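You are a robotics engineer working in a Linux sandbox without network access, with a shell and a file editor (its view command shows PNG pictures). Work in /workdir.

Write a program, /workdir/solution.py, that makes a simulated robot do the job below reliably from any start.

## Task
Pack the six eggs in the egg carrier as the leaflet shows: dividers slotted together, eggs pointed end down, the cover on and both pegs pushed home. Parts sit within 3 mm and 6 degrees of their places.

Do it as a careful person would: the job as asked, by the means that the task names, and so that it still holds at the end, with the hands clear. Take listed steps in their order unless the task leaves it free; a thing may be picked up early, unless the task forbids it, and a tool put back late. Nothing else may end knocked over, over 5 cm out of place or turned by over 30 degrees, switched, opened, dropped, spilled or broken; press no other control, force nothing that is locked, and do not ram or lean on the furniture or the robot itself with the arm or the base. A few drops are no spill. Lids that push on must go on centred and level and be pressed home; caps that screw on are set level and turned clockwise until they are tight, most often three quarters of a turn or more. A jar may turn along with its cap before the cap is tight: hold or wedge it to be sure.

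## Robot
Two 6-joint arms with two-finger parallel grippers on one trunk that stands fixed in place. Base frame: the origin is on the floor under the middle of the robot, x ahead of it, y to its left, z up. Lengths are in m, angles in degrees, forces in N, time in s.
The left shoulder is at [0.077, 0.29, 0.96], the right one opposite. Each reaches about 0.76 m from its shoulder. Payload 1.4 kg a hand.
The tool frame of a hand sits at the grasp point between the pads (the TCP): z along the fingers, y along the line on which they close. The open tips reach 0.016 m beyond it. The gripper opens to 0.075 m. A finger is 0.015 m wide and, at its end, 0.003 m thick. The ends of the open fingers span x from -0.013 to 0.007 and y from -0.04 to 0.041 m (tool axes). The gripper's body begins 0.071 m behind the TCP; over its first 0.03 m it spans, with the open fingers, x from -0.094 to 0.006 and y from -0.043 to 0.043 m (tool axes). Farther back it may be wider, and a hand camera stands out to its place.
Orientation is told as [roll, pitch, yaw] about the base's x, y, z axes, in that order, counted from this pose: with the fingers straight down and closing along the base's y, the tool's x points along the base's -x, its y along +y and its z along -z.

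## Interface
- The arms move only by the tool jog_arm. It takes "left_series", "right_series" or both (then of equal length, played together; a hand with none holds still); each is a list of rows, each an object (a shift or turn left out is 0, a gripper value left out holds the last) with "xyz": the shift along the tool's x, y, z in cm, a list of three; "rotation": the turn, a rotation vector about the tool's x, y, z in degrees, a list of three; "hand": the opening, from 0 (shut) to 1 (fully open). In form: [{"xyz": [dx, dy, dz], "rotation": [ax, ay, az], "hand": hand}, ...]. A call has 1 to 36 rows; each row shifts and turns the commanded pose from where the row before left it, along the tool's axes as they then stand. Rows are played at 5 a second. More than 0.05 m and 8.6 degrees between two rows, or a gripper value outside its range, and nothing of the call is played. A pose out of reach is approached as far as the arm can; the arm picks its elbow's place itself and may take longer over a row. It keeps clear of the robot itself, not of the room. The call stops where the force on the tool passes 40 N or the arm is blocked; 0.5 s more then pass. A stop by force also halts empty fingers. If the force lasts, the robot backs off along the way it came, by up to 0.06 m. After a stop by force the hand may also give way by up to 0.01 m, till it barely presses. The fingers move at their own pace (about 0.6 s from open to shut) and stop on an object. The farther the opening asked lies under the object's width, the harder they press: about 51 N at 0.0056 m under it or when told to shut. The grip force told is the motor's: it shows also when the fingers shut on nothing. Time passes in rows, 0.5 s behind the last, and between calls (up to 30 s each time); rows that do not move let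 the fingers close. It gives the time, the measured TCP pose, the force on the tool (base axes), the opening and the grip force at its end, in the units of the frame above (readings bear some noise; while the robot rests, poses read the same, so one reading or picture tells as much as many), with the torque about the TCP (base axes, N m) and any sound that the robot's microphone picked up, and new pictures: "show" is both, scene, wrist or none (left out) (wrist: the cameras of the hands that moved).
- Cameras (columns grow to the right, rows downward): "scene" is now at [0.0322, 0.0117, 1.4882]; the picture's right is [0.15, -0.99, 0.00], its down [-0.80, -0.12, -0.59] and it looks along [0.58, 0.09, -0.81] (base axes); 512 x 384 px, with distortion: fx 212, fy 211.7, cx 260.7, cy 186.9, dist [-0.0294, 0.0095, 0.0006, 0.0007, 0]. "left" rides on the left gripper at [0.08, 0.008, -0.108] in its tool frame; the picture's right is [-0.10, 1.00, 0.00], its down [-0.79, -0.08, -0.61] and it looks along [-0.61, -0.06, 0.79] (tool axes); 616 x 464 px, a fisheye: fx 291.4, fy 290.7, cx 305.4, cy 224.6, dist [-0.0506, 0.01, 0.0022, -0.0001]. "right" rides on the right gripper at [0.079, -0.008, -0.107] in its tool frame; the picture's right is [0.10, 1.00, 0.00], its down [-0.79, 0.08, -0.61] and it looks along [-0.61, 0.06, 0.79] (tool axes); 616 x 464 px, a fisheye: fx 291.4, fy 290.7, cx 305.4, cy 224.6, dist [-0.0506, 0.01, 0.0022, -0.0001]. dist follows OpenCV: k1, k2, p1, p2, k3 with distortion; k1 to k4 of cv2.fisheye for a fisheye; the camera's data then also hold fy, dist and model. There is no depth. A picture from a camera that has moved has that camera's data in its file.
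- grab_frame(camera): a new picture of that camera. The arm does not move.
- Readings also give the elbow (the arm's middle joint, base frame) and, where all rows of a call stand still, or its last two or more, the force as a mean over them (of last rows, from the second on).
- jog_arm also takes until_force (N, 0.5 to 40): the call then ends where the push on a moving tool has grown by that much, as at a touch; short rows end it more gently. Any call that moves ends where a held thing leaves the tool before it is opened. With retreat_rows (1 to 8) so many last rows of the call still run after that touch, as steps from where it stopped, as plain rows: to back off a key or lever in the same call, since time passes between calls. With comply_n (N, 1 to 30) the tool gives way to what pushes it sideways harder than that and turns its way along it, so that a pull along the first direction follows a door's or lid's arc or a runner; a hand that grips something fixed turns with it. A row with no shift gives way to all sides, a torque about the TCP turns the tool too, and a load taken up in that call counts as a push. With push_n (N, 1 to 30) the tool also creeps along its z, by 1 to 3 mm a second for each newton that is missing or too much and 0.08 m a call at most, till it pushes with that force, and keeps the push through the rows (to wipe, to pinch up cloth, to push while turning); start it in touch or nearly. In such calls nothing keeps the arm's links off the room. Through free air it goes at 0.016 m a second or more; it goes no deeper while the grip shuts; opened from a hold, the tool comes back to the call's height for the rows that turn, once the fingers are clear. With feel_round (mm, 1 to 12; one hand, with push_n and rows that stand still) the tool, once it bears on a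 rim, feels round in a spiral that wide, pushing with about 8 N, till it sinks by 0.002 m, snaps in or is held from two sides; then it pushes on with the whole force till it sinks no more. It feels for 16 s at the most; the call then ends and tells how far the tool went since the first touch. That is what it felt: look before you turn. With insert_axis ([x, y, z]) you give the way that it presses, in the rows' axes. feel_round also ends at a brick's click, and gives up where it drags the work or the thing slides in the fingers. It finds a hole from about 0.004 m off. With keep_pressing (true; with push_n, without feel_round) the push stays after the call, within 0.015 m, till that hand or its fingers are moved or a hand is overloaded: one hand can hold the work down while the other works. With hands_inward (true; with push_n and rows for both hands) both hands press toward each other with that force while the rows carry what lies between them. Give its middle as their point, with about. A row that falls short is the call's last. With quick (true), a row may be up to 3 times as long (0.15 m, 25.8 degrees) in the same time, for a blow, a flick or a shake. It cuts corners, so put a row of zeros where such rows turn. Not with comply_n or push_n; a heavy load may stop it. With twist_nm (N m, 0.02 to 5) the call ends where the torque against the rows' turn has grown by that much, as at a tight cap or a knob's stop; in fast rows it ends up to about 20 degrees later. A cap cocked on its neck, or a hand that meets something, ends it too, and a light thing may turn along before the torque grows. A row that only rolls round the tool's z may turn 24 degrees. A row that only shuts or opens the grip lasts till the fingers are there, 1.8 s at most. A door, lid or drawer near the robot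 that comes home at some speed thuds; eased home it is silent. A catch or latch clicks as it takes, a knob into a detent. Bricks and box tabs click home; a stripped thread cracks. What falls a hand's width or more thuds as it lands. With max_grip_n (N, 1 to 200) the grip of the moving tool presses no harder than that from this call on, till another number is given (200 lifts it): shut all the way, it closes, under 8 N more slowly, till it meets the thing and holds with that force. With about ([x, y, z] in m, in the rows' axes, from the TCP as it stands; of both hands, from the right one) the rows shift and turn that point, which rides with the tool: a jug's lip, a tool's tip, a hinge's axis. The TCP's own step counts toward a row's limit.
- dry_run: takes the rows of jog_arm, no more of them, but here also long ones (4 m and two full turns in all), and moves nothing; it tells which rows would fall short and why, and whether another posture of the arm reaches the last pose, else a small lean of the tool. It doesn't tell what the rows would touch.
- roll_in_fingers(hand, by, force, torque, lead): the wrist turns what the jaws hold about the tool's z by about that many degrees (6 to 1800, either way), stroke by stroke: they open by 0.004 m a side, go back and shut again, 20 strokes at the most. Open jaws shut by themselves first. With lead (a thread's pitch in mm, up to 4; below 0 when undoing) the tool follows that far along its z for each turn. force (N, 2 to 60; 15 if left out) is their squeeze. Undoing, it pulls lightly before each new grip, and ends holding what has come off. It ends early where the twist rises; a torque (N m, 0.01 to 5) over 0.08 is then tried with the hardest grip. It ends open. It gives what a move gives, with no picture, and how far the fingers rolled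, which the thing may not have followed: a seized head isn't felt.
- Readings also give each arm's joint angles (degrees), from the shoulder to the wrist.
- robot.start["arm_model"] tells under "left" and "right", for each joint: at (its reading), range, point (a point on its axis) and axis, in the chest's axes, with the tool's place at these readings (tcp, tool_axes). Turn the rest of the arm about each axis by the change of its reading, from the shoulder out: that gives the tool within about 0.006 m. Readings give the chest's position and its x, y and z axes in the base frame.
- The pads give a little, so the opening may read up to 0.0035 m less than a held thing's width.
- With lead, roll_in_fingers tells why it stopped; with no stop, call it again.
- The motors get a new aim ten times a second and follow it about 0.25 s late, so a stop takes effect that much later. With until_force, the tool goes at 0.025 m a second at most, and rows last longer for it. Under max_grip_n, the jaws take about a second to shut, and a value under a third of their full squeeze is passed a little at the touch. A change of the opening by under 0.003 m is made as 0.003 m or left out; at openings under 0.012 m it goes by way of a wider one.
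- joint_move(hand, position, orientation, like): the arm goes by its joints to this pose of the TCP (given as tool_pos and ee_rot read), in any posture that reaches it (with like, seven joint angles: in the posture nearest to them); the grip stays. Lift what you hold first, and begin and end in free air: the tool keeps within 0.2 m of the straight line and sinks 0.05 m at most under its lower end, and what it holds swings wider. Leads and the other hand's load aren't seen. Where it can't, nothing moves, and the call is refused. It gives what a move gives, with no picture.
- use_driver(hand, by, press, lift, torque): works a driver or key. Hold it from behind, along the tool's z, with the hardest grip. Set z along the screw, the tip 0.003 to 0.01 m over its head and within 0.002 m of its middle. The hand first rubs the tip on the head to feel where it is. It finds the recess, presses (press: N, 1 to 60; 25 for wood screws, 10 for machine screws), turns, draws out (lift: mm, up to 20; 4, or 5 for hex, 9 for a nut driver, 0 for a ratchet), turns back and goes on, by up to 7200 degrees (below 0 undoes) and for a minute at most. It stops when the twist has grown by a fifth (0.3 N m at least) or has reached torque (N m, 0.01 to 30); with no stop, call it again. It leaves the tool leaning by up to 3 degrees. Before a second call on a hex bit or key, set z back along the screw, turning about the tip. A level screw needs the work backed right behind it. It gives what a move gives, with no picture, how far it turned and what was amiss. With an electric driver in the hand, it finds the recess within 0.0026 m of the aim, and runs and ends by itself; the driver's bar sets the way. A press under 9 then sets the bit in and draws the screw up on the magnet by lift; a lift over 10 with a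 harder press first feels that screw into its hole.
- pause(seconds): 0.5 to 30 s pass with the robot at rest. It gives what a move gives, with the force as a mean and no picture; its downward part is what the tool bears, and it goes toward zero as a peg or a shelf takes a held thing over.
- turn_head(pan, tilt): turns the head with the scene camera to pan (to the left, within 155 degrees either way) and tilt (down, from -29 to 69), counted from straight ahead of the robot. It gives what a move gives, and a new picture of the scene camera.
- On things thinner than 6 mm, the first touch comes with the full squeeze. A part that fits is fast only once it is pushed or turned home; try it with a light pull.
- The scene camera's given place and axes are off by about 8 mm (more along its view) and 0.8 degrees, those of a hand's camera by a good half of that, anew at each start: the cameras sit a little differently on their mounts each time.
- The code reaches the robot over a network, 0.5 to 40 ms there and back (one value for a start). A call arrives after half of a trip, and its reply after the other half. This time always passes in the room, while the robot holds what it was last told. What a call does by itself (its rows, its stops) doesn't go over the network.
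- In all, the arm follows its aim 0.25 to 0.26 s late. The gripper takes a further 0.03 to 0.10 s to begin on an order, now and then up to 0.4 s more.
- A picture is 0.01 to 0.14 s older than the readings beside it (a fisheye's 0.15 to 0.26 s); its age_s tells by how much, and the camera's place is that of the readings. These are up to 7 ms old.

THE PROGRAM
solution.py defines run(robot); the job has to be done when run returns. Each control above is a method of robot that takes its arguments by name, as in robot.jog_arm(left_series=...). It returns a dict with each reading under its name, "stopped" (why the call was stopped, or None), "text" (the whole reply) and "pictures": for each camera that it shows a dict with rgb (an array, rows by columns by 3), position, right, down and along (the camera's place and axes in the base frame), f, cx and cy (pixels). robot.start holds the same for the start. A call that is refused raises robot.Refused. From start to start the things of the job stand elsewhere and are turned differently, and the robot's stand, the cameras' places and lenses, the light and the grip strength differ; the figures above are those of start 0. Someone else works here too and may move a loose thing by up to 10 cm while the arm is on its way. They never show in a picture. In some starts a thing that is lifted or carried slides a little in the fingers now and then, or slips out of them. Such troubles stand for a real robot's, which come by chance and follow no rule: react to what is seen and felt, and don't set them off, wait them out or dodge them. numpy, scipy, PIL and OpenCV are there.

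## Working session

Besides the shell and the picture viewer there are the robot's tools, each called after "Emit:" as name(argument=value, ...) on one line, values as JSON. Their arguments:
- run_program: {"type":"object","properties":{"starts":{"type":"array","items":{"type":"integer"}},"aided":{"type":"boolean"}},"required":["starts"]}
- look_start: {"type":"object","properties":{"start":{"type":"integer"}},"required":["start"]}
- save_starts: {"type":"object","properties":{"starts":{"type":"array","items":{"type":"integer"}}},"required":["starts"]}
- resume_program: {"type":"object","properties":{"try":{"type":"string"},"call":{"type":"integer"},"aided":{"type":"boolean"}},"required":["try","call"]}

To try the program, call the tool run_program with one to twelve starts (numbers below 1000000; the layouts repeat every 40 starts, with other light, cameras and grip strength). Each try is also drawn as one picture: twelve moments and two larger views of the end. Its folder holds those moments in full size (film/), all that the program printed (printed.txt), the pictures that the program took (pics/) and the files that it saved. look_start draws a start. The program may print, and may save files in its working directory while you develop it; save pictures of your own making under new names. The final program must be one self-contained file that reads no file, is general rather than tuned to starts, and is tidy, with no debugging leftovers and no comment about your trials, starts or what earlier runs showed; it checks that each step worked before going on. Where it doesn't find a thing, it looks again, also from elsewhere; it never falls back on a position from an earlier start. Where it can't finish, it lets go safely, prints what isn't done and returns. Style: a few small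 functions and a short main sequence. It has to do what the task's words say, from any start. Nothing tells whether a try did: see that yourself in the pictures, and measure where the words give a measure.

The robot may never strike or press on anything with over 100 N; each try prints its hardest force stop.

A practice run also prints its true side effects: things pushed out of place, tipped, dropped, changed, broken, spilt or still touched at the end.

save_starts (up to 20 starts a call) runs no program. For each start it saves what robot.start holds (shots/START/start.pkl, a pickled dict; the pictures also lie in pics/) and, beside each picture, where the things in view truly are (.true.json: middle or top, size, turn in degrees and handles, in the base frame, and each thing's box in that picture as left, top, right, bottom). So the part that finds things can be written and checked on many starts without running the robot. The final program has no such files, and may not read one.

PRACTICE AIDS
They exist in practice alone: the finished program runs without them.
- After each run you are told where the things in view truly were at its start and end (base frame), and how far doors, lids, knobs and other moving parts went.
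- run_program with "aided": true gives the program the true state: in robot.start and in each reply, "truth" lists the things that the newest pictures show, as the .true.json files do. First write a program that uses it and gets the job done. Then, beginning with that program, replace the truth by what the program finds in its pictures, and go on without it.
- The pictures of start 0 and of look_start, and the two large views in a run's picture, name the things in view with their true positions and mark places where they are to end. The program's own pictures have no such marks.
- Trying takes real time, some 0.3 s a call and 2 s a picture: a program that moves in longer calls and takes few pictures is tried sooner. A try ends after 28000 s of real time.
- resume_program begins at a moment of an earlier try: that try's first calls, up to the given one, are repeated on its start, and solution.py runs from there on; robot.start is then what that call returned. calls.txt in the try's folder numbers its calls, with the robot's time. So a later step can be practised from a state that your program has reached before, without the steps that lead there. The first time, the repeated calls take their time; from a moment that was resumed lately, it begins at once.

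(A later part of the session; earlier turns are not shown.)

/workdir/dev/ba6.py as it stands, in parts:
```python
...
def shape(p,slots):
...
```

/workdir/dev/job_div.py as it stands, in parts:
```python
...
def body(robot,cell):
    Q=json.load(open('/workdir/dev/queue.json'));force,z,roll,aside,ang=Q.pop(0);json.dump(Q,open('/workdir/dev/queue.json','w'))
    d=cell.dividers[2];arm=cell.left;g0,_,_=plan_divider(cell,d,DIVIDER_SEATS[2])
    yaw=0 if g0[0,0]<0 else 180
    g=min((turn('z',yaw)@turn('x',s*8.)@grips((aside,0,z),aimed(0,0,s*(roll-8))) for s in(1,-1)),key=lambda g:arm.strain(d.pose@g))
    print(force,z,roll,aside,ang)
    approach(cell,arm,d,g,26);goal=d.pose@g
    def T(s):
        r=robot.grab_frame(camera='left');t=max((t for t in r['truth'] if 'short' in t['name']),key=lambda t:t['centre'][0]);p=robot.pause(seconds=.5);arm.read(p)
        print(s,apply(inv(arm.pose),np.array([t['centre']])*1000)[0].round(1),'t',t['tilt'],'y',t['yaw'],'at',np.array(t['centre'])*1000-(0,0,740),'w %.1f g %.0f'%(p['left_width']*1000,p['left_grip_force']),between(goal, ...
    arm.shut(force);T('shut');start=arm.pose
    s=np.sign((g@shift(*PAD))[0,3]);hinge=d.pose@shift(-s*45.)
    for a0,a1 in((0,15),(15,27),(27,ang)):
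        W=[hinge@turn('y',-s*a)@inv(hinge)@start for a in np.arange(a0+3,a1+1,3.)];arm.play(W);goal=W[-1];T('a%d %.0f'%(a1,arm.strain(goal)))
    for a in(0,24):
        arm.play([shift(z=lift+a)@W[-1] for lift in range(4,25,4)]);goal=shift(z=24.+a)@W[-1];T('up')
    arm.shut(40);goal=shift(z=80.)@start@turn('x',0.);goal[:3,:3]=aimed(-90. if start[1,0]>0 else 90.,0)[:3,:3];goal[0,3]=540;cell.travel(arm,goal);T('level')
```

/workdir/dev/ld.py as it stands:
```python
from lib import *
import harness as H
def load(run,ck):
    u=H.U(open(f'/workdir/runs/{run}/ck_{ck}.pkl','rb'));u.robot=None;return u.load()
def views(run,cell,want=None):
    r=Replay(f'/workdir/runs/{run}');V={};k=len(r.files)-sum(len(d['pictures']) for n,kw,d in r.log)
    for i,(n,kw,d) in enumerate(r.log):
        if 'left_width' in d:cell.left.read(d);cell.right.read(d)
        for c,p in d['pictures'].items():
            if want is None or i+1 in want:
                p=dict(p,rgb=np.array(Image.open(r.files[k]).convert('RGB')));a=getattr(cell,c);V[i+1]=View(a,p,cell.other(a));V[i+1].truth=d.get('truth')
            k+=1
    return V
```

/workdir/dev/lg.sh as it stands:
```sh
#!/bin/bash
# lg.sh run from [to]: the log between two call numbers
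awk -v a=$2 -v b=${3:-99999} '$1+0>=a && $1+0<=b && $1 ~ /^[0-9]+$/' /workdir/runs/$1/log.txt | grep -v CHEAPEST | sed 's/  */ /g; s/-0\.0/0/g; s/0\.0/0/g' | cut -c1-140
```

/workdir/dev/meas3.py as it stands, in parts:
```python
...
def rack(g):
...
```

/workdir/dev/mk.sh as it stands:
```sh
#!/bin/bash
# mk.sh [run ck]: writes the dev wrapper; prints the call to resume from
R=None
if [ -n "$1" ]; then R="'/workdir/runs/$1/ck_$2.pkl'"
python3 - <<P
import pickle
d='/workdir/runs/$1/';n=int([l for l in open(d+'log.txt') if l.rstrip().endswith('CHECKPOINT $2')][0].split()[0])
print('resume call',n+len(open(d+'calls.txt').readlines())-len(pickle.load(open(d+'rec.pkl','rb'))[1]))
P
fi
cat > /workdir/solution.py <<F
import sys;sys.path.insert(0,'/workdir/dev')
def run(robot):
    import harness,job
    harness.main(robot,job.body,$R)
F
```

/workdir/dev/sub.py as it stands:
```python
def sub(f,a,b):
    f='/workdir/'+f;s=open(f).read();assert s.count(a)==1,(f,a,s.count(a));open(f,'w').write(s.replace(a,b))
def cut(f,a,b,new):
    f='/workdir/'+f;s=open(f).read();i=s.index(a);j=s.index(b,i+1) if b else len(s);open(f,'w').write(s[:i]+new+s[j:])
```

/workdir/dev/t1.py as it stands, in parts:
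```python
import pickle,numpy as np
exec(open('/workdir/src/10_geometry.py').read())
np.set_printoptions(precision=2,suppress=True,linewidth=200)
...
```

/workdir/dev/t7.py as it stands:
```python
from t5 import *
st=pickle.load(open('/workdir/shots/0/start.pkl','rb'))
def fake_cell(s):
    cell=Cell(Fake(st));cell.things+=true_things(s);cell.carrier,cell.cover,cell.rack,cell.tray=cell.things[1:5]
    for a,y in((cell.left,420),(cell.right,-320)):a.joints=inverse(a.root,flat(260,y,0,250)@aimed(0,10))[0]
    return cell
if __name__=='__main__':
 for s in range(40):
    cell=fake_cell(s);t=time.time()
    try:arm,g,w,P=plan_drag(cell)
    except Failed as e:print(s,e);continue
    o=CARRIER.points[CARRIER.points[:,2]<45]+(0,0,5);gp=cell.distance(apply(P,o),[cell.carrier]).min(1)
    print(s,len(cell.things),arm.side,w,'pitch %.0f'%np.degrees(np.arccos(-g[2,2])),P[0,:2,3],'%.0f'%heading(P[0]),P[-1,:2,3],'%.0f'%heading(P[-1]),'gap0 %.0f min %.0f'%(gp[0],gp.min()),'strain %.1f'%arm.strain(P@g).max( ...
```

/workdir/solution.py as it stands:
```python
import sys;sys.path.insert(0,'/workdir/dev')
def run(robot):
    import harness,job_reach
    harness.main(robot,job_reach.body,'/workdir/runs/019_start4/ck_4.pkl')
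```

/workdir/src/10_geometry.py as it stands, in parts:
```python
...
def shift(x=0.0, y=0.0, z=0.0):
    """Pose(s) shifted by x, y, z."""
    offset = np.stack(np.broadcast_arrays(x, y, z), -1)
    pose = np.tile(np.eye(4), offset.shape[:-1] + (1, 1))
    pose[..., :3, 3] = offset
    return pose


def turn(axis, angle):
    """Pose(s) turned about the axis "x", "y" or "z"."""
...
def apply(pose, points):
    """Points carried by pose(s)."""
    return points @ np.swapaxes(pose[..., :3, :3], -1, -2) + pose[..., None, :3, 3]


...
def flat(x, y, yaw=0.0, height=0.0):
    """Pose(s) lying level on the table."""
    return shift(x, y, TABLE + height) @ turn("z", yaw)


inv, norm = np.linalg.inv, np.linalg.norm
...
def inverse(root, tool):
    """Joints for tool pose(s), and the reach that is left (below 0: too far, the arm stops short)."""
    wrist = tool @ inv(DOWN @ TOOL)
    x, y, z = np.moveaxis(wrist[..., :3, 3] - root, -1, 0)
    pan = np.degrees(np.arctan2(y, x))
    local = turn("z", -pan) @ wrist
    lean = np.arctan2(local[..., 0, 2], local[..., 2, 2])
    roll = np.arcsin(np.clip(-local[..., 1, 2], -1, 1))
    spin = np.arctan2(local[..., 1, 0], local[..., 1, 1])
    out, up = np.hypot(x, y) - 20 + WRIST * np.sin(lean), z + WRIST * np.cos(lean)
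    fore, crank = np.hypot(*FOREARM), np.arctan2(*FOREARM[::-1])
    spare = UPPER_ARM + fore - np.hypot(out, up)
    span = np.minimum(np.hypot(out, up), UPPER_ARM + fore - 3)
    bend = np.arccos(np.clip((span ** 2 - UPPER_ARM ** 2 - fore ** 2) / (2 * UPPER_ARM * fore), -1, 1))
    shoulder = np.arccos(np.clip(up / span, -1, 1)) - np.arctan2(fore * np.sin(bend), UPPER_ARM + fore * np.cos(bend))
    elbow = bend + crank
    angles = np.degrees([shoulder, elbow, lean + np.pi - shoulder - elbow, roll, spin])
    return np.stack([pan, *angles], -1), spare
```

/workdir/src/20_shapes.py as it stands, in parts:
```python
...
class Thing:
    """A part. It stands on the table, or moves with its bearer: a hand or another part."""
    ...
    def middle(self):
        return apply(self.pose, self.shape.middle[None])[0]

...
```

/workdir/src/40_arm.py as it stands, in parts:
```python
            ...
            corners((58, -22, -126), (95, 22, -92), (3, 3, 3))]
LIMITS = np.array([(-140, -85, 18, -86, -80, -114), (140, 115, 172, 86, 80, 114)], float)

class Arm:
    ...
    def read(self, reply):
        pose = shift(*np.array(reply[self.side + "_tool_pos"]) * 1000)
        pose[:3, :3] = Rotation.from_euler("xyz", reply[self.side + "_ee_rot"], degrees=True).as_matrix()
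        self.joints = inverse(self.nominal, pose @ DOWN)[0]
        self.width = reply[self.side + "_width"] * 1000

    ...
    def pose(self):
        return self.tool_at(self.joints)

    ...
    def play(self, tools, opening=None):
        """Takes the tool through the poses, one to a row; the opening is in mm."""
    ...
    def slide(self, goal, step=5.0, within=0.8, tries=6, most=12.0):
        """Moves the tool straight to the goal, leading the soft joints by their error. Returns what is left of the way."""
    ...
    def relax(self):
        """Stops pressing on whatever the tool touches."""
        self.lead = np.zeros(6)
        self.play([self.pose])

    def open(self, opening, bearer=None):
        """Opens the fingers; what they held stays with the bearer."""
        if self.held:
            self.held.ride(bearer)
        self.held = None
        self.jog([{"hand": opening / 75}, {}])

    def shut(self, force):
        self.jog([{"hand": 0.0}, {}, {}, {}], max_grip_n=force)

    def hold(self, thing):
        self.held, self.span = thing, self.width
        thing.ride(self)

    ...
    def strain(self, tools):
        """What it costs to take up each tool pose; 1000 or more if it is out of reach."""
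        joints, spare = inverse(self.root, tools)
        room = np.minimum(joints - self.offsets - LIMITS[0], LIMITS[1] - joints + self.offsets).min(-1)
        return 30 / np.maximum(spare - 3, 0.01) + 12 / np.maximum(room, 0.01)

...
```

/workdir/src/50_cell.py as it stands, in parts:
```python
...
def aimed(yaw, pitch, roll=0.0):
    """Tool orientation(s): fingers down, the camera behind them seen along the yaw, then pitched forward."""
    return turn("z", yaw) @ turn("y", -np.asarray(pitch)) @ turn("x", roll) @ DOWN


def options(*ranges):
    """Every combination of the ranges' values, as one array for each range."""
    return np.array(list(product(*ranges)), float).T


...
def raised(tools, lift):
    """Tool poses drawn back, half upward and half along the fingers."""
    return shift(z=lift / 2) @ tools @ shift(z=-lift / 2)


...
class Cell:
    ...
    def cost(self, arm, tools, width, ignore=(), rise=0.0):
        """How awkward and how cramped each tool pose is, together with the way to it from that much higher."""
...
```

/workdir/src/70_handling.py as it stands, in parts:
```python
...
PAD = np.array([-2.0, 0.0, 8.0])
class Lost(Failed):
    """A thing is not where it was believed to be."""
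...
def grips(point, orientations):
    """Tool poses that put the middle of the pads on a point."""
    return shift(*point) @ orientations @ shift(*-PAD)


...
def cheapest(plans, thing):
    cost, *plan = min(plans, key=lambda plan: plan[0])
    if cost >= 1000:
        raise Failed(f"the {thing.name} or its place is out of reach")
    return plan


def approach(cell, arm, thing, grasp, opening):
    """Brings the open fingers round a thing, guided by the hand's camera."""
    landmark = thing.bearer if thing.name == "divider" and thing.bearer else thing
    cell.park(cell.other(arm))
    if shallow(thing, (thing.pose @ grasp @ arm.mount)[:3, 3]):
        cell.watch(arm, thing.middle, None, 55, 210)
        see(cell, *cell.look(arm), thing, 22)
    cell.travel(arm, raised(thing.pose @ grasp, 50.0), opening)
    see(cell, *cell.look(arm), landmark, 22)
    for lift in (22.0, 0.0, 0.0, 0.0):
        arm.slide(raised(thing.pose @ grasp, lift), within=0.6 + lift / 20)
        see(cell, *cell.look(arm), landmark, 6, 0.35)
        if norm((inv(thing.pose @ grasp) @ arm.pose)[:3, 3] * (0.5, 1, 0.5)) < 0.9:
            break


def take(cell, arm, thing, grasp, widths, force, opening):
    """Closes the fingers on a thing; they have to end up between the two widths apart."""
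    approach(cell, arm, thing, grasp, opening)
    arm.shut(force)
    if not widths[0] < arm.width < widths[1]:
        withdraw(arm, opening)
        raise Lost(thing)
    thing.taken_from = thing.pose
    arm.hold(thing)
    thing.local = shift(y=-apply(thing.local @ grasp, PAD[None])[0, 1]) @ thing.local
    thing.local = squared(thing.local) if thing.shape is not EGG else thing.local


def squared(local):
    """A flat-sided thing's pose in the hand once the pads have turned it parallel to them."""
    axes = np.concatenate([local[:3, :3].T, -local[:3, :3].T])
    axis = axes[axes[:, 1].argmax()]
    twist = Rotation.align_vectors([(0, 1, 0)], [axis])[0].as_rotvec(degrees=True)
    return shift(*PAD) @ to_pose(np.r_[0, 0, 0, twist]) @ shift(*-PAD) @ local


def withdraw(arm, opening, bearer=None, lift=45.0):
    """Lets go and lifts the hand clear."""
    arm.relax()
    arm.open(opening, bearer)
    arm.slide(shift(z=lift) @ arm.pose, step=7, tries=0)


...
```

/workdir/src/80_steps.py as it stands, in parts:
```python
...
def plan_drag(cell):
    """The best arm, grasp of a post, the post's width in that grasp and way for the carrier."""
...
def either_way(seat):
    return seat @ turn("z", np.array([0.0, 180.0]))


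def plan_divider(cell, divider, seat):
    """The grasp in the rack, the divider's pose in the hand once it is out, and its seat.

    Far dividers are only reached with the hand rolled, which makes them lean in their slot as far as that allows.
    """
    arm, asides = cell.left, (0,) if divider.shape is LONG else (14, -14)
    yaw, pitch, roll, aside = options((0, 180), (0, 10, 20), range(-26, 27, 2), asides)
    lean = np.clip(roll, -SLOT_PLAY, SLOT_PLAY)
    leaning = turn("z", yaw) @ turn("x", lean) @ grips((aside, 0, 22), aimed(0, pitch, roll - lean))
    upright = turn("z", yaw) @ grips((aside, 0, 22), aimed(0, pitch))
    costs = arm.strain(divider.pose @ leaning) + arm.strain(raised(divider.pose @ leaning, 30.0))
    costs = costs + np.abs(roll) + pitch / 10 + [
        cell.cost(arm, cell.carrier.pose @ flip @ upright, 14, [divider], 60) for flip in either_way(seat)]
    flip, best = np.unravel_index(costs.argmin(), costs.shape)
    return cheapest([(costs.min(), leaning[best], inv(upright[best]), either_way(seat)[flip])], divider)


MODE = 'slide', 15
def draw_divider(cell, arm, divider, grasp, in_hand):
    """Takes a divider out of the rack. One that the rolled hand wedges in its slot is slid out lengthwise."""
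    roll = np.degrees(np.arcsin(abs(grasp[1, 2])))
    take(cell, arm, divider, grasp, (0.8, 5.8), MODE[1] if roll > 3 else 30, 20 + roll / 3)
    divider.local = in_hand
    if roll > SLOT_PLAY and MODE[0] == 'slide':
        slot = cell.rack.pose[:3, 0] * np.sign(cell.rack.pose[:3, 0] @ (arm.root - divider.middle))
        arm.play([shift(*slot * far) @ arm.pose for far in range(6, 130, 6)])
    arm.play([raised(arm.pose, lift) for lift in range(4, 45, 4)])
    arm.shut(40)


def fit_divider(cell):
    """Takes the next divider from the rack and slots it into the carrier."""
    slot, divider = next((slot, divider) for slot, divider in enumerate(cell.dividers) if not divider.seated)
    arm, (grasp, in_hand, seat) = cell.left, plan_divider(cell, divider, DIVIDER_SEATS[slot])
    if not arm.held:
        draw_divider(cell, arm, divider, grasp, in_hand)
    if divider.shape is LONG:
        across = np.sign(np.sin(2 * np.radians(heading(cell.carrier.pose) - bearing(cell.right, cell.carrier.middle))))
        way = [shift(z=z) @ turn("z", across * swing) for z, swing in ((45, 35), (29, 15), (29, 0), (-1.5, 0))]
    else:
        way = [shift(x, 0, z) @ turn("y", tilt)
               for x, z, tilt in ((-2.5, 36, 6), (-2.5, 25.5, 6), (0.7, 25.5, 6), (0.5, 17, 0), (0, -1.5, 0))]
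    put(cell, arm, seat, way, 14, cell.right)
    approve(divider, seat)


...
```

Emit:
resume_program(try="019_start4", call=349, aided=true)

```text
start 4: the program ran to its end; ended at 386 s after 27 calls; force stops 0; side effects: none; picture: runs/030_start4/film.png
truly, at the start (base frame, m): egg carrier middle [0.553, 0.156, 0.791], turned -52.0 degrees; long divider middle [0.56, 0.44, 0.76], turned -90.0 degrees; short divider middle [0.61, 0.44, 0.76], turned -90.0 degrees; short divider middle [0.66, 0.44, 0.76], turned -90.0 degrees; brown egg middle [0.397, -0.075, 0.774], turned -90.0 degrees; brown egg middle [0.472, -0.075, 0.774], turned -90.0 degrees; brown egg middle [0.397, -0.15, 0.774], turned -90.0 degrees; brown egg middle [0.472, -0.15, 0.774], turned -90.0 degrees; brown egg middle [0.397, -0.225, 0.774], turned -90.0 degrees; brown egg middle [0.472, -0.225, 0.774], turned -90.0 degrees; carrier cover middle [0.411, 0.432, 0.768], turned 85.0 degrees; locking peg middle [0.653, -0.041, 0.75], turned -86.0 degrees; locking peg middle [0.614, -0.177, 0.75], turned -70.0 degrees
truly, at the end (base frame, m): egg carrier middle [0.399, 0.084, 0.791], turned -90.0 degrees; long divider middle [0.399, 0.085, 0.772], turned 90.0 degrees; short divider middle [0.399, 0.054, 0.772], turned 0.0 degrees; short divider middle [0.66, 0.44, 0.76], turned -90.0 degrees; brown egg middle [0.397, -0.075, 0.774], turned -90.0 degrees; brown egg middle [0.472, -0.075, 0.774], turned -90.0 degrees; brown egg middle [0.397, -0.15, 0.774], turned -90.0 degrees; brown egg middle [0.472, -0.15, 0.774], turned -90.0 degrees; brown egg middle [0.397, -0.225, 0.774], turned -90.0 degrees; brown egg middle [0.472, -0.225, 0.774], turned -90.0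 degrees; carrier cover middle [0.411, 0.432, 0.768], turned 85.0 degrees; locking peg middle [0.653, -0.041, 0.75], turned -86.0 degrees; locking peg middle [0.614, -0.177, 0.75], turned -70.0 degrees; leaflet middle [0.85, 0.144, 0.873], turned -86.0 degrees; stoneware crock middle [0.9, 0.66, 0.8], turned -99.0 degrees
86.0, 74.5] [-1.2  3.2  2.3  0.3 -0.3  0.1] None 
5.8 [69.3 30.9 66.4] [-15.6, 67.8, 0.0, 33.6, 64.9, 86.0, 74.6] [-1.7  2.3  1.6  0.2 -0.2  0. ] None 
3.0 [71.7 26.1 68.8] [-15.5, 69.9, 0.0, 29.4, 67.1, 86.0, 74.6] [-2.   2.9  2.   0.2 -0.2  0. ] None 
0.1 [71.7 26.1 68.8] [-15.4, 73.5, 0.0, 22.0, 70.5, 86.0, 74.7] [-1.7  2.1  2.4  0.3 -0.5  0. ] None 
-2.7 [71.7 26.1 68.8] [-15.2, 74.8, 0.0, 19.6, 71.9, 86.0, 74.9] [-4.9  0.4  1.4  0.2 -0.3  0. ] None 
-5.5 [71.7 26.1 68.8] [-15.2, 74.8, 0.0, 19.6, 71.9, 86.0, 74.9] [-7.9  0.4  1.4  0.2 -0.3  0. ] None 
-8.3 [71.7 26.1 68.7] [-15.2, 76.1, 0.0, 17.2, 72.6, 86.0, 75.0] [-9.4  0.4  0.3  0.2 -0.6  0. ] None 
-11.2 [71.7 26.1 68.7] [-15.2, 76.1, 0.0, 17.2, 72.6, 86.0, 75.0] [-12.3   0.3   0.6   0.3  -0.6   0. ] None 
-14.0 [71.7 26.1 68.7] [-15.2, 76.1, 0.0, 17.2, 72.6, 86.0, 75.0] [-15.4   0.3   0.7   0.3  -0.6   0. ] None 
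-16.8 [71.7 26.1 68.7] [-15.0, 76.6, 0.0, 16.4, 73.0, 86.0, 75.1] [-17.9  -0.9   0.    0.2  -0.6   0. ] None 
-19.7 [71.7 26.1 68.7] [-15.0, 76.6, 0.0, 16.3, 73.0, 86.0, 75.1] [-20.9  -0.9   0.    0.2  -0.6   0. ] None 
-22.5 [71.7 26.1 68.7] [-15.0, 76.9, 0.0, 15.9, 73.1, 86.0, 75.2] [-23.8  -1.2  -0.3   0.2  -0.6   0. ] None 
-25.4 [71.7 26.1 68.7] [-15.0, 77.0, 0.0, 15.2, 73.2, 85.9, 75.1] [-25.2  -1.1   2.4   0.3  -1.1   0. ] None 
-28.2 [71.7 26.1 68.7] [-14.9, 77.3, 0.0, 15.0, 73.4, 86.0, 75.2] [-28.3  -2.3   0.6   0.3  -0.9   0. ] None 
-31.0 [71.7 26.1 68.7] [-14.9, 77.3, 0.0, 15.0, 73.4, 86.0, 75.2] [-31.3  -2.3   0.6   0.3  -0.9   0. ] None 
-33.9 [71.7 26.1 68.7] [-14.7, 77.3, 0.0, 15.1, 73.6, 86.0, 75.4] [-35.1  -4.    0.    0.2  -0.6   0. ] None 
time_s: 386.3
left_tool_pos: [0.6267, 0.3929, 0.8356]
left_ee_rot: [-14.6, 0.2, 89.6]
left_force: [0.6, -0.2, 1.9]
left_mean force: [-0.72, 0.16, 0.88]
left_ft_torque: [0.0, -0.05, 0.0]
left_width: 0.0139
left_grip_force: 0.1
left_joint angles: [-14.7, 77.3, 0.0, 15.1, 73.6, 86.0, 75.4]
left_elbow: [0.328, 0.371, 1.0179]
right_tool_pos: [0.3284, -0.0575, 0.932]
right_ee_rot: [0.4, -41.0, 60.0]
right_force: [-0.4, 0.2, 0.6]
right_mean force: [-0.24, -0.38, 0.34]
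right_ft_torque: [-0.03, 0.02, -0.01]
right_width: 0.0748
right_grip_force: 0.1
right_joint angles: [37.3, -3.2, 0.0, 125.3, 19.3, 75.1, -17.5]
right_elbow: [0.0639, -0.2971, 1.224]
left joints allow a turn about the tool's z of: [0.0, 0.0]
chest position: [0.0002, 0.0001, 0.96]
chest axes: [[1.0, 0.0, 0.0], [0.0, 1.0, 0.0], [0.0, 0.0, 1.0]]
head pan, tilt: [11.5, 49.0]
cpu 0
```

```bash
cd /workdir; cat > dev/a5.py <<'E'
from ld import *
st=pickle.load(open('/workdir/shots/0/start.pkl','rb'));print([j['range'] for j in st['arm_model']['left']['joints']] if 'joints' in st['arm_model']['left'] else st['arm_model']['left'])
for f in sorted(glob.glob('/workdir/runs/*/ck_1.pkl')):
    run=f.split('/')[-2]
    try:cell=load(run,1)
    except Exception as e:continue
    arm=cell.left;print(run,arm.root.round(1),arm.offsets.round(1),end=' ')
    for y in(340,390,440):
        P=flat(660,y,-90,8);best=None
        for roll in np.arange(0,26,.5):
            yaw,pitch,s,aside=options((0,180),(0,10,20),(1,-1),(14,-14));lean=s*min(roll,11)
            g=turn('z',yaw)@turn('x',lean)@grips((aside,0,22),aimed(0,pitch,s*roll-lean))
            q,sp=inverse(arm.root,P@g);sp=np.minimum(sp,inverse(arm.root,raised(P@g,20.))[1]);ok=(sp>2)&(np.abs(q[:,5])<110)&(np.abs(q[:,4])<78)
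            if ok.any():i=np.where(ok,sp,-9).argmax();print('| %.1f y%d p%d a%d'%(roll,yaw[i],pitch[i],aside[i]),end=' ');break
    print()
E
python3 dev/a5.py 2>&1 | cut -c1-220
```

```text
{'at': [28.96, 12.11, 0.0, 93.92, 73.98, 89.66, 28.87], 'range': [[-148.0, 173.0], [-88.0, 118.0], [0.0, 0.0], [2.0, 175.0], [-88.0, 88.0], [2.0, 178.0], [-118.0, 118.0]], 'point': [[0.06, 0.3, -0.0409], [0.0775, 0.2903,
013_start22 [ 45.3 300.4 959.5] [-0.1 -0.6 -0.5 -2.9  0.6  0. ] | 18.5 y180 p20 a14 | 18.5 y180 p20 a-14 | 20.0 y180 p20 a-14 
013_start37 [ 61.6 303.4 963.3] [ 0.1  0.1 -0.1  0.5 -0.3  1.2] | 14.5 y180 p20 a14 | 14.5 y180 p20 a-14 | 16.0 y180 p20 a-14 
019_start1 [ 67.  301.5 963.7] [ 0.2  0.1  0.3  1.3 -0.7 -2.5] | 13.0 y180 p20 a14 | 13.5 y180 p20 a-14 | 14.5 y180 p20 a-14 
019_start2 [ 56.  300.  962.3] [-0.3 -0.1 -0.1 -0.6  1.7  1.7] | 16.0 y180 p20 a14 | 16.0 y180 p20 a-14 | 17.0 y180 p20 a-14 
019_start3 [ 46.5 305.5 962.6] [ 0.4  0.3 -0.6 -2.8 -2.3 -1.3] | 18.0 y180 p20 a14 | 18.0 y180 p20 a-14 | 19.5 y180 p20 a-14 
019_start4 [ 55.  300.5 963.6] [ 0.2  0.1 -0.2 -1.   0.1  0.2] | 16.0 y180 p20 a14 | 16.0 y180 p20 a-14 | 17.5 y180 p20 a-14 
019_start6 [ 47.2 303.8 966.9] [ 0.6  0.7 -0.4 -2.8 -1.3  1.5] | 17.5 y180 p20 a14 | 18.0 y180 p20 a-14 | 19.0 y180 p20 a-14 
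```

```bash
cd /workdir; cat runs/029_start4/printed.txt | cut -c1-200; dev/lg.sh 029_start4 0; python3 - <<'E'
import pickle,numpy as np
st,log=pickle.load(open('/workdir/runs/029_start4/rec.pkl','rb'))
for i,(n,k,d) in enumerate(log[:60]):
    if 'left_width' in d and i>18:
        rows=k.get('left_series',[])
        print(i+1,n[:4],len(rows),np.round(sum(np.array(r.get('xyz',[0,0,0]))*10 for r in rows),1),'t%.1f'%d['time_s'],(np.array(d['left_tool_pos'])*1000).round(1),np.array(d['left_joint angles'])[[1,3,4]],'w%.1f'%(d['left_width']*1000))
E
```

```text
10 22 20 14 39
shut [10.7 -3.  26.2] t 10 y -90.0 at [659. 440.  20.] w 2.3 g 13 [-2. -1.  6. -0.  0.  0.] [ 2. -2.  4.]
a15 3001 [10.8 -2.7 26.9] t 16 y -91.0 at [658. 443.  29.] w 2.3 g 14 [-2. -1. -3.  1. -2. -1.] [ 2. -2.  4.]
a27 3001 [11.4 -1.6 28.6] t 26 y -95.0 at [655. 447.  37.] w 2.7 g 12 [-8. -3. -2.  3. -5. -1.] [ 2. -2.  4.]
a39 3001 [11.6 -0.  31.8] t 39 y -100.0 at [652. 454.  45.] w 2.7 g 12 [-16.  -3.   0.   6.  -8.  -1.] [ 2. -2.  4.]
EXC Failed('the left arm was stopped: stopped in row 5 (left hand): the held thing left the tool; the commanded pose is now the measured one')
cpu 2
 1 travel r [260 -320 990] q [ -4. -14. 115. 71. 1. 4.]
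 2 travel l [645.6 430.7 827.7] q [ 9. 64. 46. 50. -3. -99.]
 4 see l rack 0.85 moved [-0.9 2.5 1.5 -0.1 0.9 0.3]
 11 slide l 7 calls way [5.6 3.7 -30.3] err [-1.1 0 0.2 0.1 0 0.1] lead [1.1 0.6 -2.0]
 13 see l rack 0.83 moved [-0.2 -0.8 -0.2 0.4 0.4 0]
 24 slide l 11 calls way [4.6 -1.1 -22.1] err [-0.1 -1.0 -2.8 0 -0.1 0] lead [0.7 -2.5 2.7]
 26 see l rack 0.85 moved [0.7 -2.8 0.4 0.2 0.1 -0.2]
 29 slide l 3 calls way [1.2 -1.6 4.0] err [0.2 0 0.3 0 -0.1 -0.1] lead [1.7 -1.8 4.3]
 31 see l rack 0.86 moved [0.3 0.5 -0.1 0.1 0 0]
 32 shut l 2.3
20 jog_ 1 [-0.5 -0.5 -0. ] t377.2 [656.7 429.5 774.6] [74.3 36.2 50.5] w25.8
21 jog_ 1 [-0.3 -0.5 -0.1] t377.9 [654.2 430.5 770.2] [74.3 37.2 50. ] w25.8
22 jog_ 1 [-0.9  1.9 -2.3] t378.7 [656.  428.4 774.3] [74.5 36.  50.9] w25.8
23 jog_ 1 [ 0.4 -0.1 -0.1] t379.4 [655.8 430.5 774.7] [74.4 35.9 51. ] w25.8
24 jog_ 1 [-0.9 -0.   0.2] t380.1 [655.8 428.1 771.6] [73.7 38.2 49. ] w25.8
25 paus 0 0 t381.1 [655.3 427.5 770.7] [73.8 38.2 49.1] w25.8
27 jog_ 1 [-2.5  1.3 -1.8] t382.0 [655.6 425.3 774.1] [73.9 37.1 50.3] w25.8
28 jog_ 1 [ 0.4  0.7 -0.2] t382.8 [655.7 425.5 772.9] [73.8 37.7 49.7] w25.8
29 jog_ 1 [ 0.3  0.9 -0.9] t383.5 [656.7 425.9 775. ] [73.8 37.2 50.1] w25.8
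30 paus 0 0 t384.5 [656.8 425.6 775.2] [73.8 37.2 50.1] w25.8
32 jog_ 4 [0 0 0] t387.4 [654.3 425.6 780.3] [73.3 36.8 51.3] w2.3
34 paus 0 0 t388.4 [654.3 425.6 780.3] [73.3 36.8 51.3] w2.3
35 jog_ 5 [  6.5  -4.  -23. ] t389.9 [652.  434.6 791.9] [76.  27.6 59.4] w2.3
37 paus 0 0 t391.0 [652.  434.7 791.8] [76.  27.6 59.4] w2.3
38 jog_ 4 [  1.  -13.1 -15.1] t392.8 [646.2 443.6 801. ] [74.6 29.4 59.9] w2.7
40 paus 0 0 t393.9 [646.1 443.6 801.1] [74.6 29.4 59.9] w2.7
41 jog_ 4 [ -2.  -17.  -12.9] t395.2 [640.9 455.9 810.1] [75.4 27.8 62.1] w2.5
43 paus 0 0 t396.2 [639.1 456.2 810.1] [75.7 27.  63. ] w2.7
44 jog_ 6 [-16.3   2.1 -18. ] t397.6 [606.  440.4 825. ] [73.3 27.1 73.6] w0.6
```

```bash
cd /workdir; python3 - <<'E'
import sys;sys.path.insert(0,'/workdir/dev')
from sub import *
sub('src/10_geometry.py','UPPER_ARM + fore - 3)','UPPER_ARM + fore - 0.4)')
sub('src/40_arm.py','(-140, -85, 18, -86','(-140, -85, 6, -86')
sub('src/40_arm.py','30 / np.maximum(spare - 3, 0.01)','30 / np.maximum(spare - 1, 0.01)')
cut('src/80_steps.py','def plan_divider','def fit_divider','''def plan_divider(cell, divider, seat):
    """The tool's way out of the rack (relative to the divider there), the divider's pose in the hand, and its seat.

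    Far dividers are only reached with the hand rolled. One that cannot lean that far jams in its slot,
    so it is swung up about the rack's edge till its overhanging corner prises it out against the table.
    """
    arm, asides = cell.left, (0,) if divider.shape is LONG else (14, -14)
    yaw, pitch, roll, aside = options((0, 180), (0, 10, 20), range(-26, 27), asides)
    lean, hinge = np.clip(roll, -SLOT_PLAY, SLOT_PLAY), shift(-44.4 * np.sign(aside))
    swing, held = -39 * np.sign(aside) * (roll != lean), grips((aside, 0, 21), aimed(0, pitch, roll - lean))
    ways = np.array([turn("z", yaw) @ turn("x", lean) @ shift(z=lift) @ hinge @ turn("y", swing * i / 12) @ inv(hinge) @ held
                     for i, lift in [(i, 0) for i in range(13)] + [(12, lift) for lift in range(4, 37, 4)]])
    upright = turn("z", yaw) @ grips((aside, 0, 21), aimed(0, pitch))
    costs = arm.strain(divider.pose @ ways).max(0) + 1.5 * np.abs(roll) + np.abs(swing) / 5 + pitch / 10 + [
        cell.cost(arm, cell.carrier.pose @ flip @ upright, 14, [divider], 60) for flip in either_way(seat)]
    flip, best = np.unravel_index(costs.argmin(), costs.shape)
    return cheapest([(costs.min(), ways[:, best], inv(upright[best]), either_way(seat)[flip])], divider)


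def draw_divider(cell, arm, divider, way, in_hand):
    """Takes a divider out of the rack; the grip is light as long as it may jam there."""
    roll = np.degrees(np.arcsin(abs(way[0, 1, 2])))
    take(cell, arm, divider, way[0], (0.8, 5.8), 12 if roll > 3 else 30, 20 + roll / 5)
    divider.local = in_hand
    arm.play(shift(*arm.pose[:3, 3] - (divider.taken_from @ way[0])[:3, 3]) @ divider.taken_from @ way)
    arm.shut(40)


''')
sub('src/80_steps.py','''    arm, (grasp, in_hand, seat) = cell.left, plan_divider(cell, divider, DIVIDER_SEATS[slot])
    if not arm.held:
        draw_divider(cell, arm, divider, grasp, in_hand)''','''    arm, (way, in_hand, seat) = cell.left, plan_divider(cell, divider, DIVIDER_SEATS[slot])
    if not arm.held:
        draw_divider(cell, arm, divider, way, in_hand)''')
sub('src/70_handling.py','''    approach(cell, arm, thing, grasp, opening)
    arm.shut(force)''','''    approach(cell, arm, thing, grasp, opening)
    arm.relax()
    arm.shut(force)''')
E
cat > dev/a3.py <<'E'
from t7 import *
for s in [0,4,5,1,7,34,2,38]:
  for dx in(-14,0,12):
    cell=fake_cell(s);C=cell.carrier;C.pose=plan_drag(cell)[3][-1];r=[];cell.left.root=cell.left.root+(dx,0,3)
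    D=[Thing('divider',a,b,cell.rack) for a,b in RACK_SLOTS];cell.rack.shape=RACK;cell.things+=D
    for d,seat in zip(D,DIVIDER_SEATS):
        w,ih,se=plan_divider(cell,d,seat);g=w[0];r.append('r%d p%d>%d a%d y%d sp%.0f'%(*np.degrees(np.arcsin(g[[1,0],2])).round(),np.degrees(np.arcsin(w[-1][0,2])),(g@shift(*PAD))[0,3],np.sign((d.pose@g)[1,0]),inverse(cell.left.root,d.pose@w)[1].min()))
        d.bearer=C;d.local=se
    print(s,dx,cell.rack.pose[:2,3].round(),*r,sep='  ')
E
python3 dev/a3.py
```

```text
0  -14  [610. 390.]  r0 p-20>-20 a0 y-1 sp12  r9 p0>0 a14 y1 sp11  r20 p-20>-57 a-14 y-1 sp12
0  0  [610. 390.]  r0 p-10>-10 a0 y-1 sp20  r7 p0>0 a14 y1 sp15  r18 p-20>-58 a-14 y-1 sp14
0  12  [610. 390.]  r0 p-10>-10 a0 y-1 sp31  r4 p0>0 a14 y1 sp10  r16 p-10>-48 a-13 y-1 sp9
4  -14  [610. 440.]  r1 p-20>-20 a0 y-1 sp11  r10 p0>0 a14 y1 sp10  r22 p-20>-56 a-14 y-1 sp11
4  0  [610. 440.]  r0 p-20>-20 a0 y-1 sp19  r8 p0>0 a14 y1 sp14  r18 p-20>-58 a-14 y-1 sp9
4  12  [610. 440.]  r0 p-10>-10 a0 y-1 sp20  r5 p0>0 a14 y1 sp10  r15 p-20>-58 a-14 y-1 sp8
5  -14  [610. 340.]  r0 p-10>-10 a0 y-1 sp12  r9 p10>10 a14 y1 sp11  r22 p0>-38 a-14 y-1 sp9
5  0  [610. 340.]  r0 p-10>-10 a0 y-1 sp26  r7 p10>10 a14 y1 sp15  r19 p0>-38 a-14 y-1 sp11
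5  12  [610. 340.]  r0 p-10>-10 a0 y-1 sp37  r4 p10>10 a14 y1 sp10  r16 p0>-38 a-14 y-1 sp10
1  -14  [560. 490.]  r0 p-10>-10 a0 y-1 sp26  r3 p0>0 a14 y1 sp12  r10 p-20>-20 a13 y-1 sp6
1  0  [560. 490.]  r0 p-10>-10 a0 y-1 sp39  r0 p0>0 a14 y1 sp10  r10 p0>0 a14 y1 sp13
1  12  [560. 490.]  r0 p-10>-10 a0 y-1 sp50  r0 p0>0 a14 y1 sp22  r7 p0>0 a14 y1 sp10
7  -14  [560. 390.]  r0 p-10>-10 a0 y-1 sp54  r0 p0>0 a14 y1 sp13  r9 p0>0 a14 y1 sp11
7  0  [560. 390.]  r0 p-10>-10 a0 y-1 sp68  r0 p0>0 a14 y1 sp27  r7 p0>0 a14 y1 sp15
7  12  [560. 390.]  r0 p-10>-10 a0 y-1 sp79  r0 p0>0 a14 y1 sp38  r4 p0>0 a14 y1 sp10
34  -14  [560. 290.]  r0 p10>10 a0 y1 sp62  r0 p0>0 a-14 y-1 sp12  r9 p0>0 a-14 y-1 sp10
34  0  [560. 290.]  r0 p10>10 a0 y1 sp76  r0 p0>0 a-14 y-1 sp26  r7 p0>0 a-14 y-1 sp14
34  12  [560. 290.]  r0 p10>10 a0 y1 sp88  r0 p0>0 a-14 y-1 sp37  r5 p0>0 a-14 y-1 sp15
2  -14  [510. 440.]  r0 p-10>-10 a0 y-1 sp89  r0 p0>0 a14 y1 sp56  r1 p0>0 a14 y1 sp12
2  0  [510. 440.]  r0 p-10>-10 a0 y-1 sp102  r0 p0>0 a14 y1 sp69  r0 p0>0 a14 y1 sp21
2  12  [510. 440.]  r0 p-10>-10 a0 y-1 sp113  r0 p0>0 a-14 y-1 sp48  r0 p0>0 a14 y1 sp33
38  -14  [510. 490.]  r0 p-10>-10 a0 y-1 sp71  r0 p0>0 a14 y1 sp45  r3 p0>0 a14 y1 sp12
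38  0  [510. 490.]  r0 p-10>-10 a0 y-1 sp84  r0 p0>0 a14 y1 sp58  r0 p0>0 a14 y1 sp10
38  12  [510. 490.]  r0 p-10>-10 a0 y-1 sp94  r0 p0>0 a-14 y-1 sp25  r0 p0>0 a14 y1 sp22
```

```bash
cd /workdir; python3 - <<'E'
import sys;sys.path.insert(0,'/workdir/dev')
from sub import *
sub('src/80_steps.py','''    costs = arm.strain(divider.pose @ ways).max(0) + 1.5 * np.abs(roll) + np.abs(swing) / 5 + pitch / 10 + [
        cell.cost(arm, cell.carrier.pose @ flip @ upright, 14, [divider], 60) for flip in either_way(seat)]
''','''    costs = np.maximum(arm.strain(divider.pose @ ways).max(0), cell.cost(arm, divider.pose @ ways[12], 3, [divider]))
    costs = costs + 1.5 * np.abs(roll) + np.abs(swing) / 5 + pitch / 5 + [
        cell.cost(arm, cell.carrier.pose @ flip @ upright, 14, [divider], 60) for flip in either_way(seat)]
''')
E
python3 dev/a3.py | head -9
cat > dev/job_div.py <<'E'
import lib,harness as H,json
from lib import *
def body(robot,cell):
    d=cell.dividers[2];arm=cell.left
    def T(s):
        r=robot.grab_frame(camera='left');p=robot.pause(seconds=.5);arm.read(p)
        t=min((t for t in r['truth'] if 'short' in t['name']),key=lambda t:norm(np.array(t['centre'])*1000-arm.pose[:3,3]))
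        print(s,apply(inv(arm.pose),np.array([t['centre']])*1000)[0].round(1),'want',apply(ih,d.shape.middle[None])[0].round(1),'t',t['tilt'],'y',t['yaw'],'at',np.array(t['centre'])*1000-(0,0,740),'w %.1f g %.0f'%(p['left_width']*1000,p['left_grip_force']))
    way,ih,seat=plan_divider(cell,d,DIVIDER_SEATS[2]);print('roll',np.degrees(np.arcsin(way[[0,-1],:2,2])).round().ravel())
    sh=arm.shut
    def shut(f):T('pre');sh(f);T('shut')
    arm.shut=shut
    draw_divider(cell,arm,d,way,ih);del arm.shut
    fit_divider(cell)
E
dev/mk.sh 019_start4 4; sed -i 's/job\b/job_div/g' solution.py
```

```text
0  -14  [610. 390.]  r0 p-10>-10 a0 y-1 sp6  r9 p0>0 a14 y1 sp11  r20 p-20>-57 a-14 y-1 sp12
0  0  [610. 390.]  r0 p-10>-10 a0 y-1 sp20  r6 p0>0 a14 y1 sp9  r19 p-10>-48 a-14 y-1 sp10
0  12  [610. 390.]  r0 p-10>-10 a0 y-1 sp31  r4 p0>0 a14 y1 sp10  r16 p-10>-48 a-13 y-1 sp9
4  -14  [610. 440.]  r2 p-10>-10 a0 y-1 sp6  r10 p0>0 a14 y1 sp10  r22 p-20>-56 a-14 y-1 sp11
4  0  [610. 440.]  r0 p-10>-10 a0 y-1 sp9  r7 p0>0 a14 y1 sp9  r18 p-20>-58 a-14 y-1 sp9
4  12  [610. 440.]  r0 p-10>-10 a0 y-1 sp20  r5 p0>0 a14 y1 sp10  r15 p-20>-58 a-14 y-1 sp8
5  -14  [610. 340.]  r0 p-10>-10 a0 y-1 sp12  r9 p10>10 a14 y1 sp11  r22 p0>-38 a-14 y-1 sp9
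5  0  [610. 340.]  r0 p-10>-10 a0 y-1 sp26  r6 p10>10 a14 y1 sp9  r19 p0>-38 a-14 y-1 sp11
5  12  [610. 340.]  r0 p-10>-10 a0 y-1 sp37  r3 p0>0 a14 y1 sp6  r16 p0>-38 a-14 y-1 sp10
resume call 349
```

Emit:
resume_program(try="019_start4", call=349, aided=true)

```text
start 4: the program ran to its end; ended at 399 s after 41 calls; force stops 0; side effects: none; picture: runs/031_start4/film.png
truly, at the start (base frame, m): egg carrier middle [0.553, 0.156, 0.791], turned -52.0 degrees; long divider middle [0.56, 0.44, 0.76], turned -90.0 degrees; short divider middle [0.61, 0.44, 0.76], turned -90.0 degrees; short divider middle [0.66, 0.44, 0.76], turned -90.0 degrees; brown egg middle [0.397, -0.075, 0.774], turned -90.0 degrees; brown egg middle [0.472, -0.075, 0.774], turned -90.0 degrees; brown egg middle [0.397, -0.15, 0.774], turned -90.0 degrees; brown egg middle [0.472, -0.15, 0.774], turned -90.0 degrees; brown egg middle [0.397, -0.225, 0.774], turned -90.0 degrees; brown egg middle [0.472, -0.225, 0.774], turned -90.0 degrees; carrier cover middle [0.411, 0.432, 0.768], turned 85.0 degrees; locking peg middle [0.653, -0.041, 0.75], turned -86.0 degrees; locking peg middle [0.614, -0.177, 0.75], turned -70.0 degrees
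truly, at the end (base frame, m): egg carrier middle [0.399, 0.084, 0.791], turned -90.0 degrees; long divider middle [0.399, 0.085, 0.772], turned 90.0 degrees; short divider middle [0.399, 0.054, 0.772], turned 0.0 degrees; short divider middle [0.659, 0.44, 0.76], turned -90.0 degrees; brown egg middle [0.397, -0.075, 0.774], turned -90.0 degrees; brown egg middle [0.472, -0.075, 0.774], turned -90.0 degrees; brown egg middle [0.397, -0.15, 0.774], turned -90.0 degrees; brown egg middle [0.472, -0.15, 0.774], turned -90.0 degrees; brown egg middle [0.397, -0.225, 0.774], turned -90.0 degrees; brown egg middle [0.472, -0.225, 0.774], turned -90.0 degrees; carrier cover middle [0.411, 0.432, 0.768], turned 85.0 degrees; locking peg middle [0.653, -0.041, 0.75], turned -86.0 degrees; locking peg middle [0.614, -0.177, 0.75], turned -70.0 degrees; stoneware crock middle [0.9, 0.66, 0.8], turned -99.0 degrees; leaflet middle [0.85, 0.144, 0.873], turned -86.0 degrees
roll [-20.  18. -58.  14.]
pre [18.9 -2.2  9.8] want [14.3  0.  11.9] t 0 y -90.0 at [660. 440.  20.] w 23.9 g 0
shut [19.1 -2.4 10.7] want [14.3  0.  11.9] t 10 y -90.0 at [659. 440.  20.] w 9.0 g 31
41  / take : the divider is not where it was
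EXC Lost('the divider is not where it was')
cpu 3
```

```bash
cd /workdir; python3 - <<'E'
import sys;sys.path.insert(0,'/workdir/dev')
from sub import *
cut('src/70_handling.py','def take(','def squared','''def grab(arm, thing, grasp, widths, force):
    """Closes the fingers on a thing that is between them; they have to end up between the two widths apart."""
    opening = arm.width
    arm.relax()
    arm.shut(force)
    if not widths[0] < arm.width < widths[1]:
        withdraw(arm, max(opening, 16))
        raise Lost(thing)
    thing.taken_from = thing.pose
    arm.hold(thing)
    thing.local = shift(y=-apply(thing.local @ grasp, PAD[None])[0, 1]) @ thing.local
    thing.local = squared(thing.local) if thing.shape is not EGG else thing.local


def take(cell, arm, thing, grasp, widths, force, opening):
    approach(cell, arm, thing, grasp, opening)
    grab(arm, thing, grasp, widths, force)


''')
cut('src/80_steps.py','def draw_divider','def fit_divider','''def draw_divider(cell, arm, divider, way, in_hand):
    """Takes a divider out of the rack. The fingers come down nearly shut, so that they cannot catch the rails."""
    approach(cell, arm, divider, shift(z=5.0) @ way[0], 22)
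    arm.open(8)
    arm.slide(divider.pose @ way[0], step=3, tries=3)
    grab(arm, divider, way[0], (0.8, 5.8), 12)
    divider.local = in_hand
    arm.play(shift(*arm.pose[:3, 3] - (divider.taken_from @ way[0])[:3, 3]) @ divider.taken_from @ way)
    arm.shut(40)


''')
E

```

```text
(no output)
```

Emit:
resume_program(try="019_start4", call=349, aided=true)

```text
start 4: the program ran to its end; ended at 468 s after 126 calls; force stops 0; side effects: none; picture: runs/032_start4/film.png
truly, at the start (base frame, m): egg carrier middle [0.553, 0.156, 0.791], turned -52.0 degrees; long divider middle [0.56, 0.44, 0.76], turned -90.0 degrees; short divider middle [0.61, 0.44, 0.76], turned -90.0 degrees; short divider middle [0.66, 0.44, 0.76], turned -90.0 degrees; brown egg middle [0.397, -0.075, 0.774], turned -90.0 degrees; brown egg middle [0.472, -0.075, 0.774], turned -90.0 degrees; brown egg middle [0.397, -0.15, 0.774], turned -90.0 degrees; brown egg middle [0.472, -0.15, 0.774], turned -90.0 degrees; brown egg middle [0.397, -0.225, 0.774], turned -90.0 degrees; brown egg middle [0.472, -0.225, 0.774], turned -90.0 degrees; carrier cover middle [0.411, 0.432, 0.768], turned 85.0 degrees; locking peg middle [0.653, -0.041, 0.75], turned -86.0 degrees; locking peg middle [0.614, -0.177, 0.75], turned -70.0 degrees
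truly, at the end (base frame, m): egg carrier middle [0.399, 0.084, 0.791], turned -90.0 degrees; long divider middle [0.399, 0.084, 0.772], turned 91.0 degrees; short divider middle [0.399, 0.054, 0.772], turned 0.0 degrees; short divider middle [0.399, 0.115, 0.772], turned -180.0 degrees; brown egg middle [0.397, -0.075, 0.774], turned -90.0 degrees; brown egg middle [0.472, -0.075, 0.774], turned -90.0 degrees; brown egg middle [0.397, -0.15, 0.774], turned -90.0 degrees; brown egg middle [0.472, -0.15, 0.774], turned -90.0 degrees; brown egg middle [0.397, -0.225, 0.774], turned -90.0 degrees; brown egg middle [0.472, -0.225, 0.774], turned -90.0 degrees; carrier cover middle [0.411, 0.432, 0.768], turned 85.0 degrees; locking peg middle [0.653, -0.041, 0.75], turned -86.0 degrees; locking peg middle [0.614, -0.177, 0.75], turned -70.0 degrees; leaflet middle [0.85, 0.144, 0.873], turned -86.0 degrees
roll [-20.  18. -58.  14.]
pre [20.9  1.7 13.9] want [14.3  0.  11.9] t 10 y -90.0 at [659. 440.  20.] w 8.2 g 0
shut [21.1  1.2 14.3] want [14.3  0.  11.9] t 10 y -90.0 at [659. 440.  20.] w 3.4 g 17
pre [20.8  1.1 15.5] want [14.3  0.  11.9] t 44 y -83.0 at [650. 426.  74.] w 2.1 g 8
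shut [20.7  1.3 15.7] want [14.3  0.  11.9] t 44 y -84.0 at [649. 426.  74.] w 1.5 g 53
cpu 10
```

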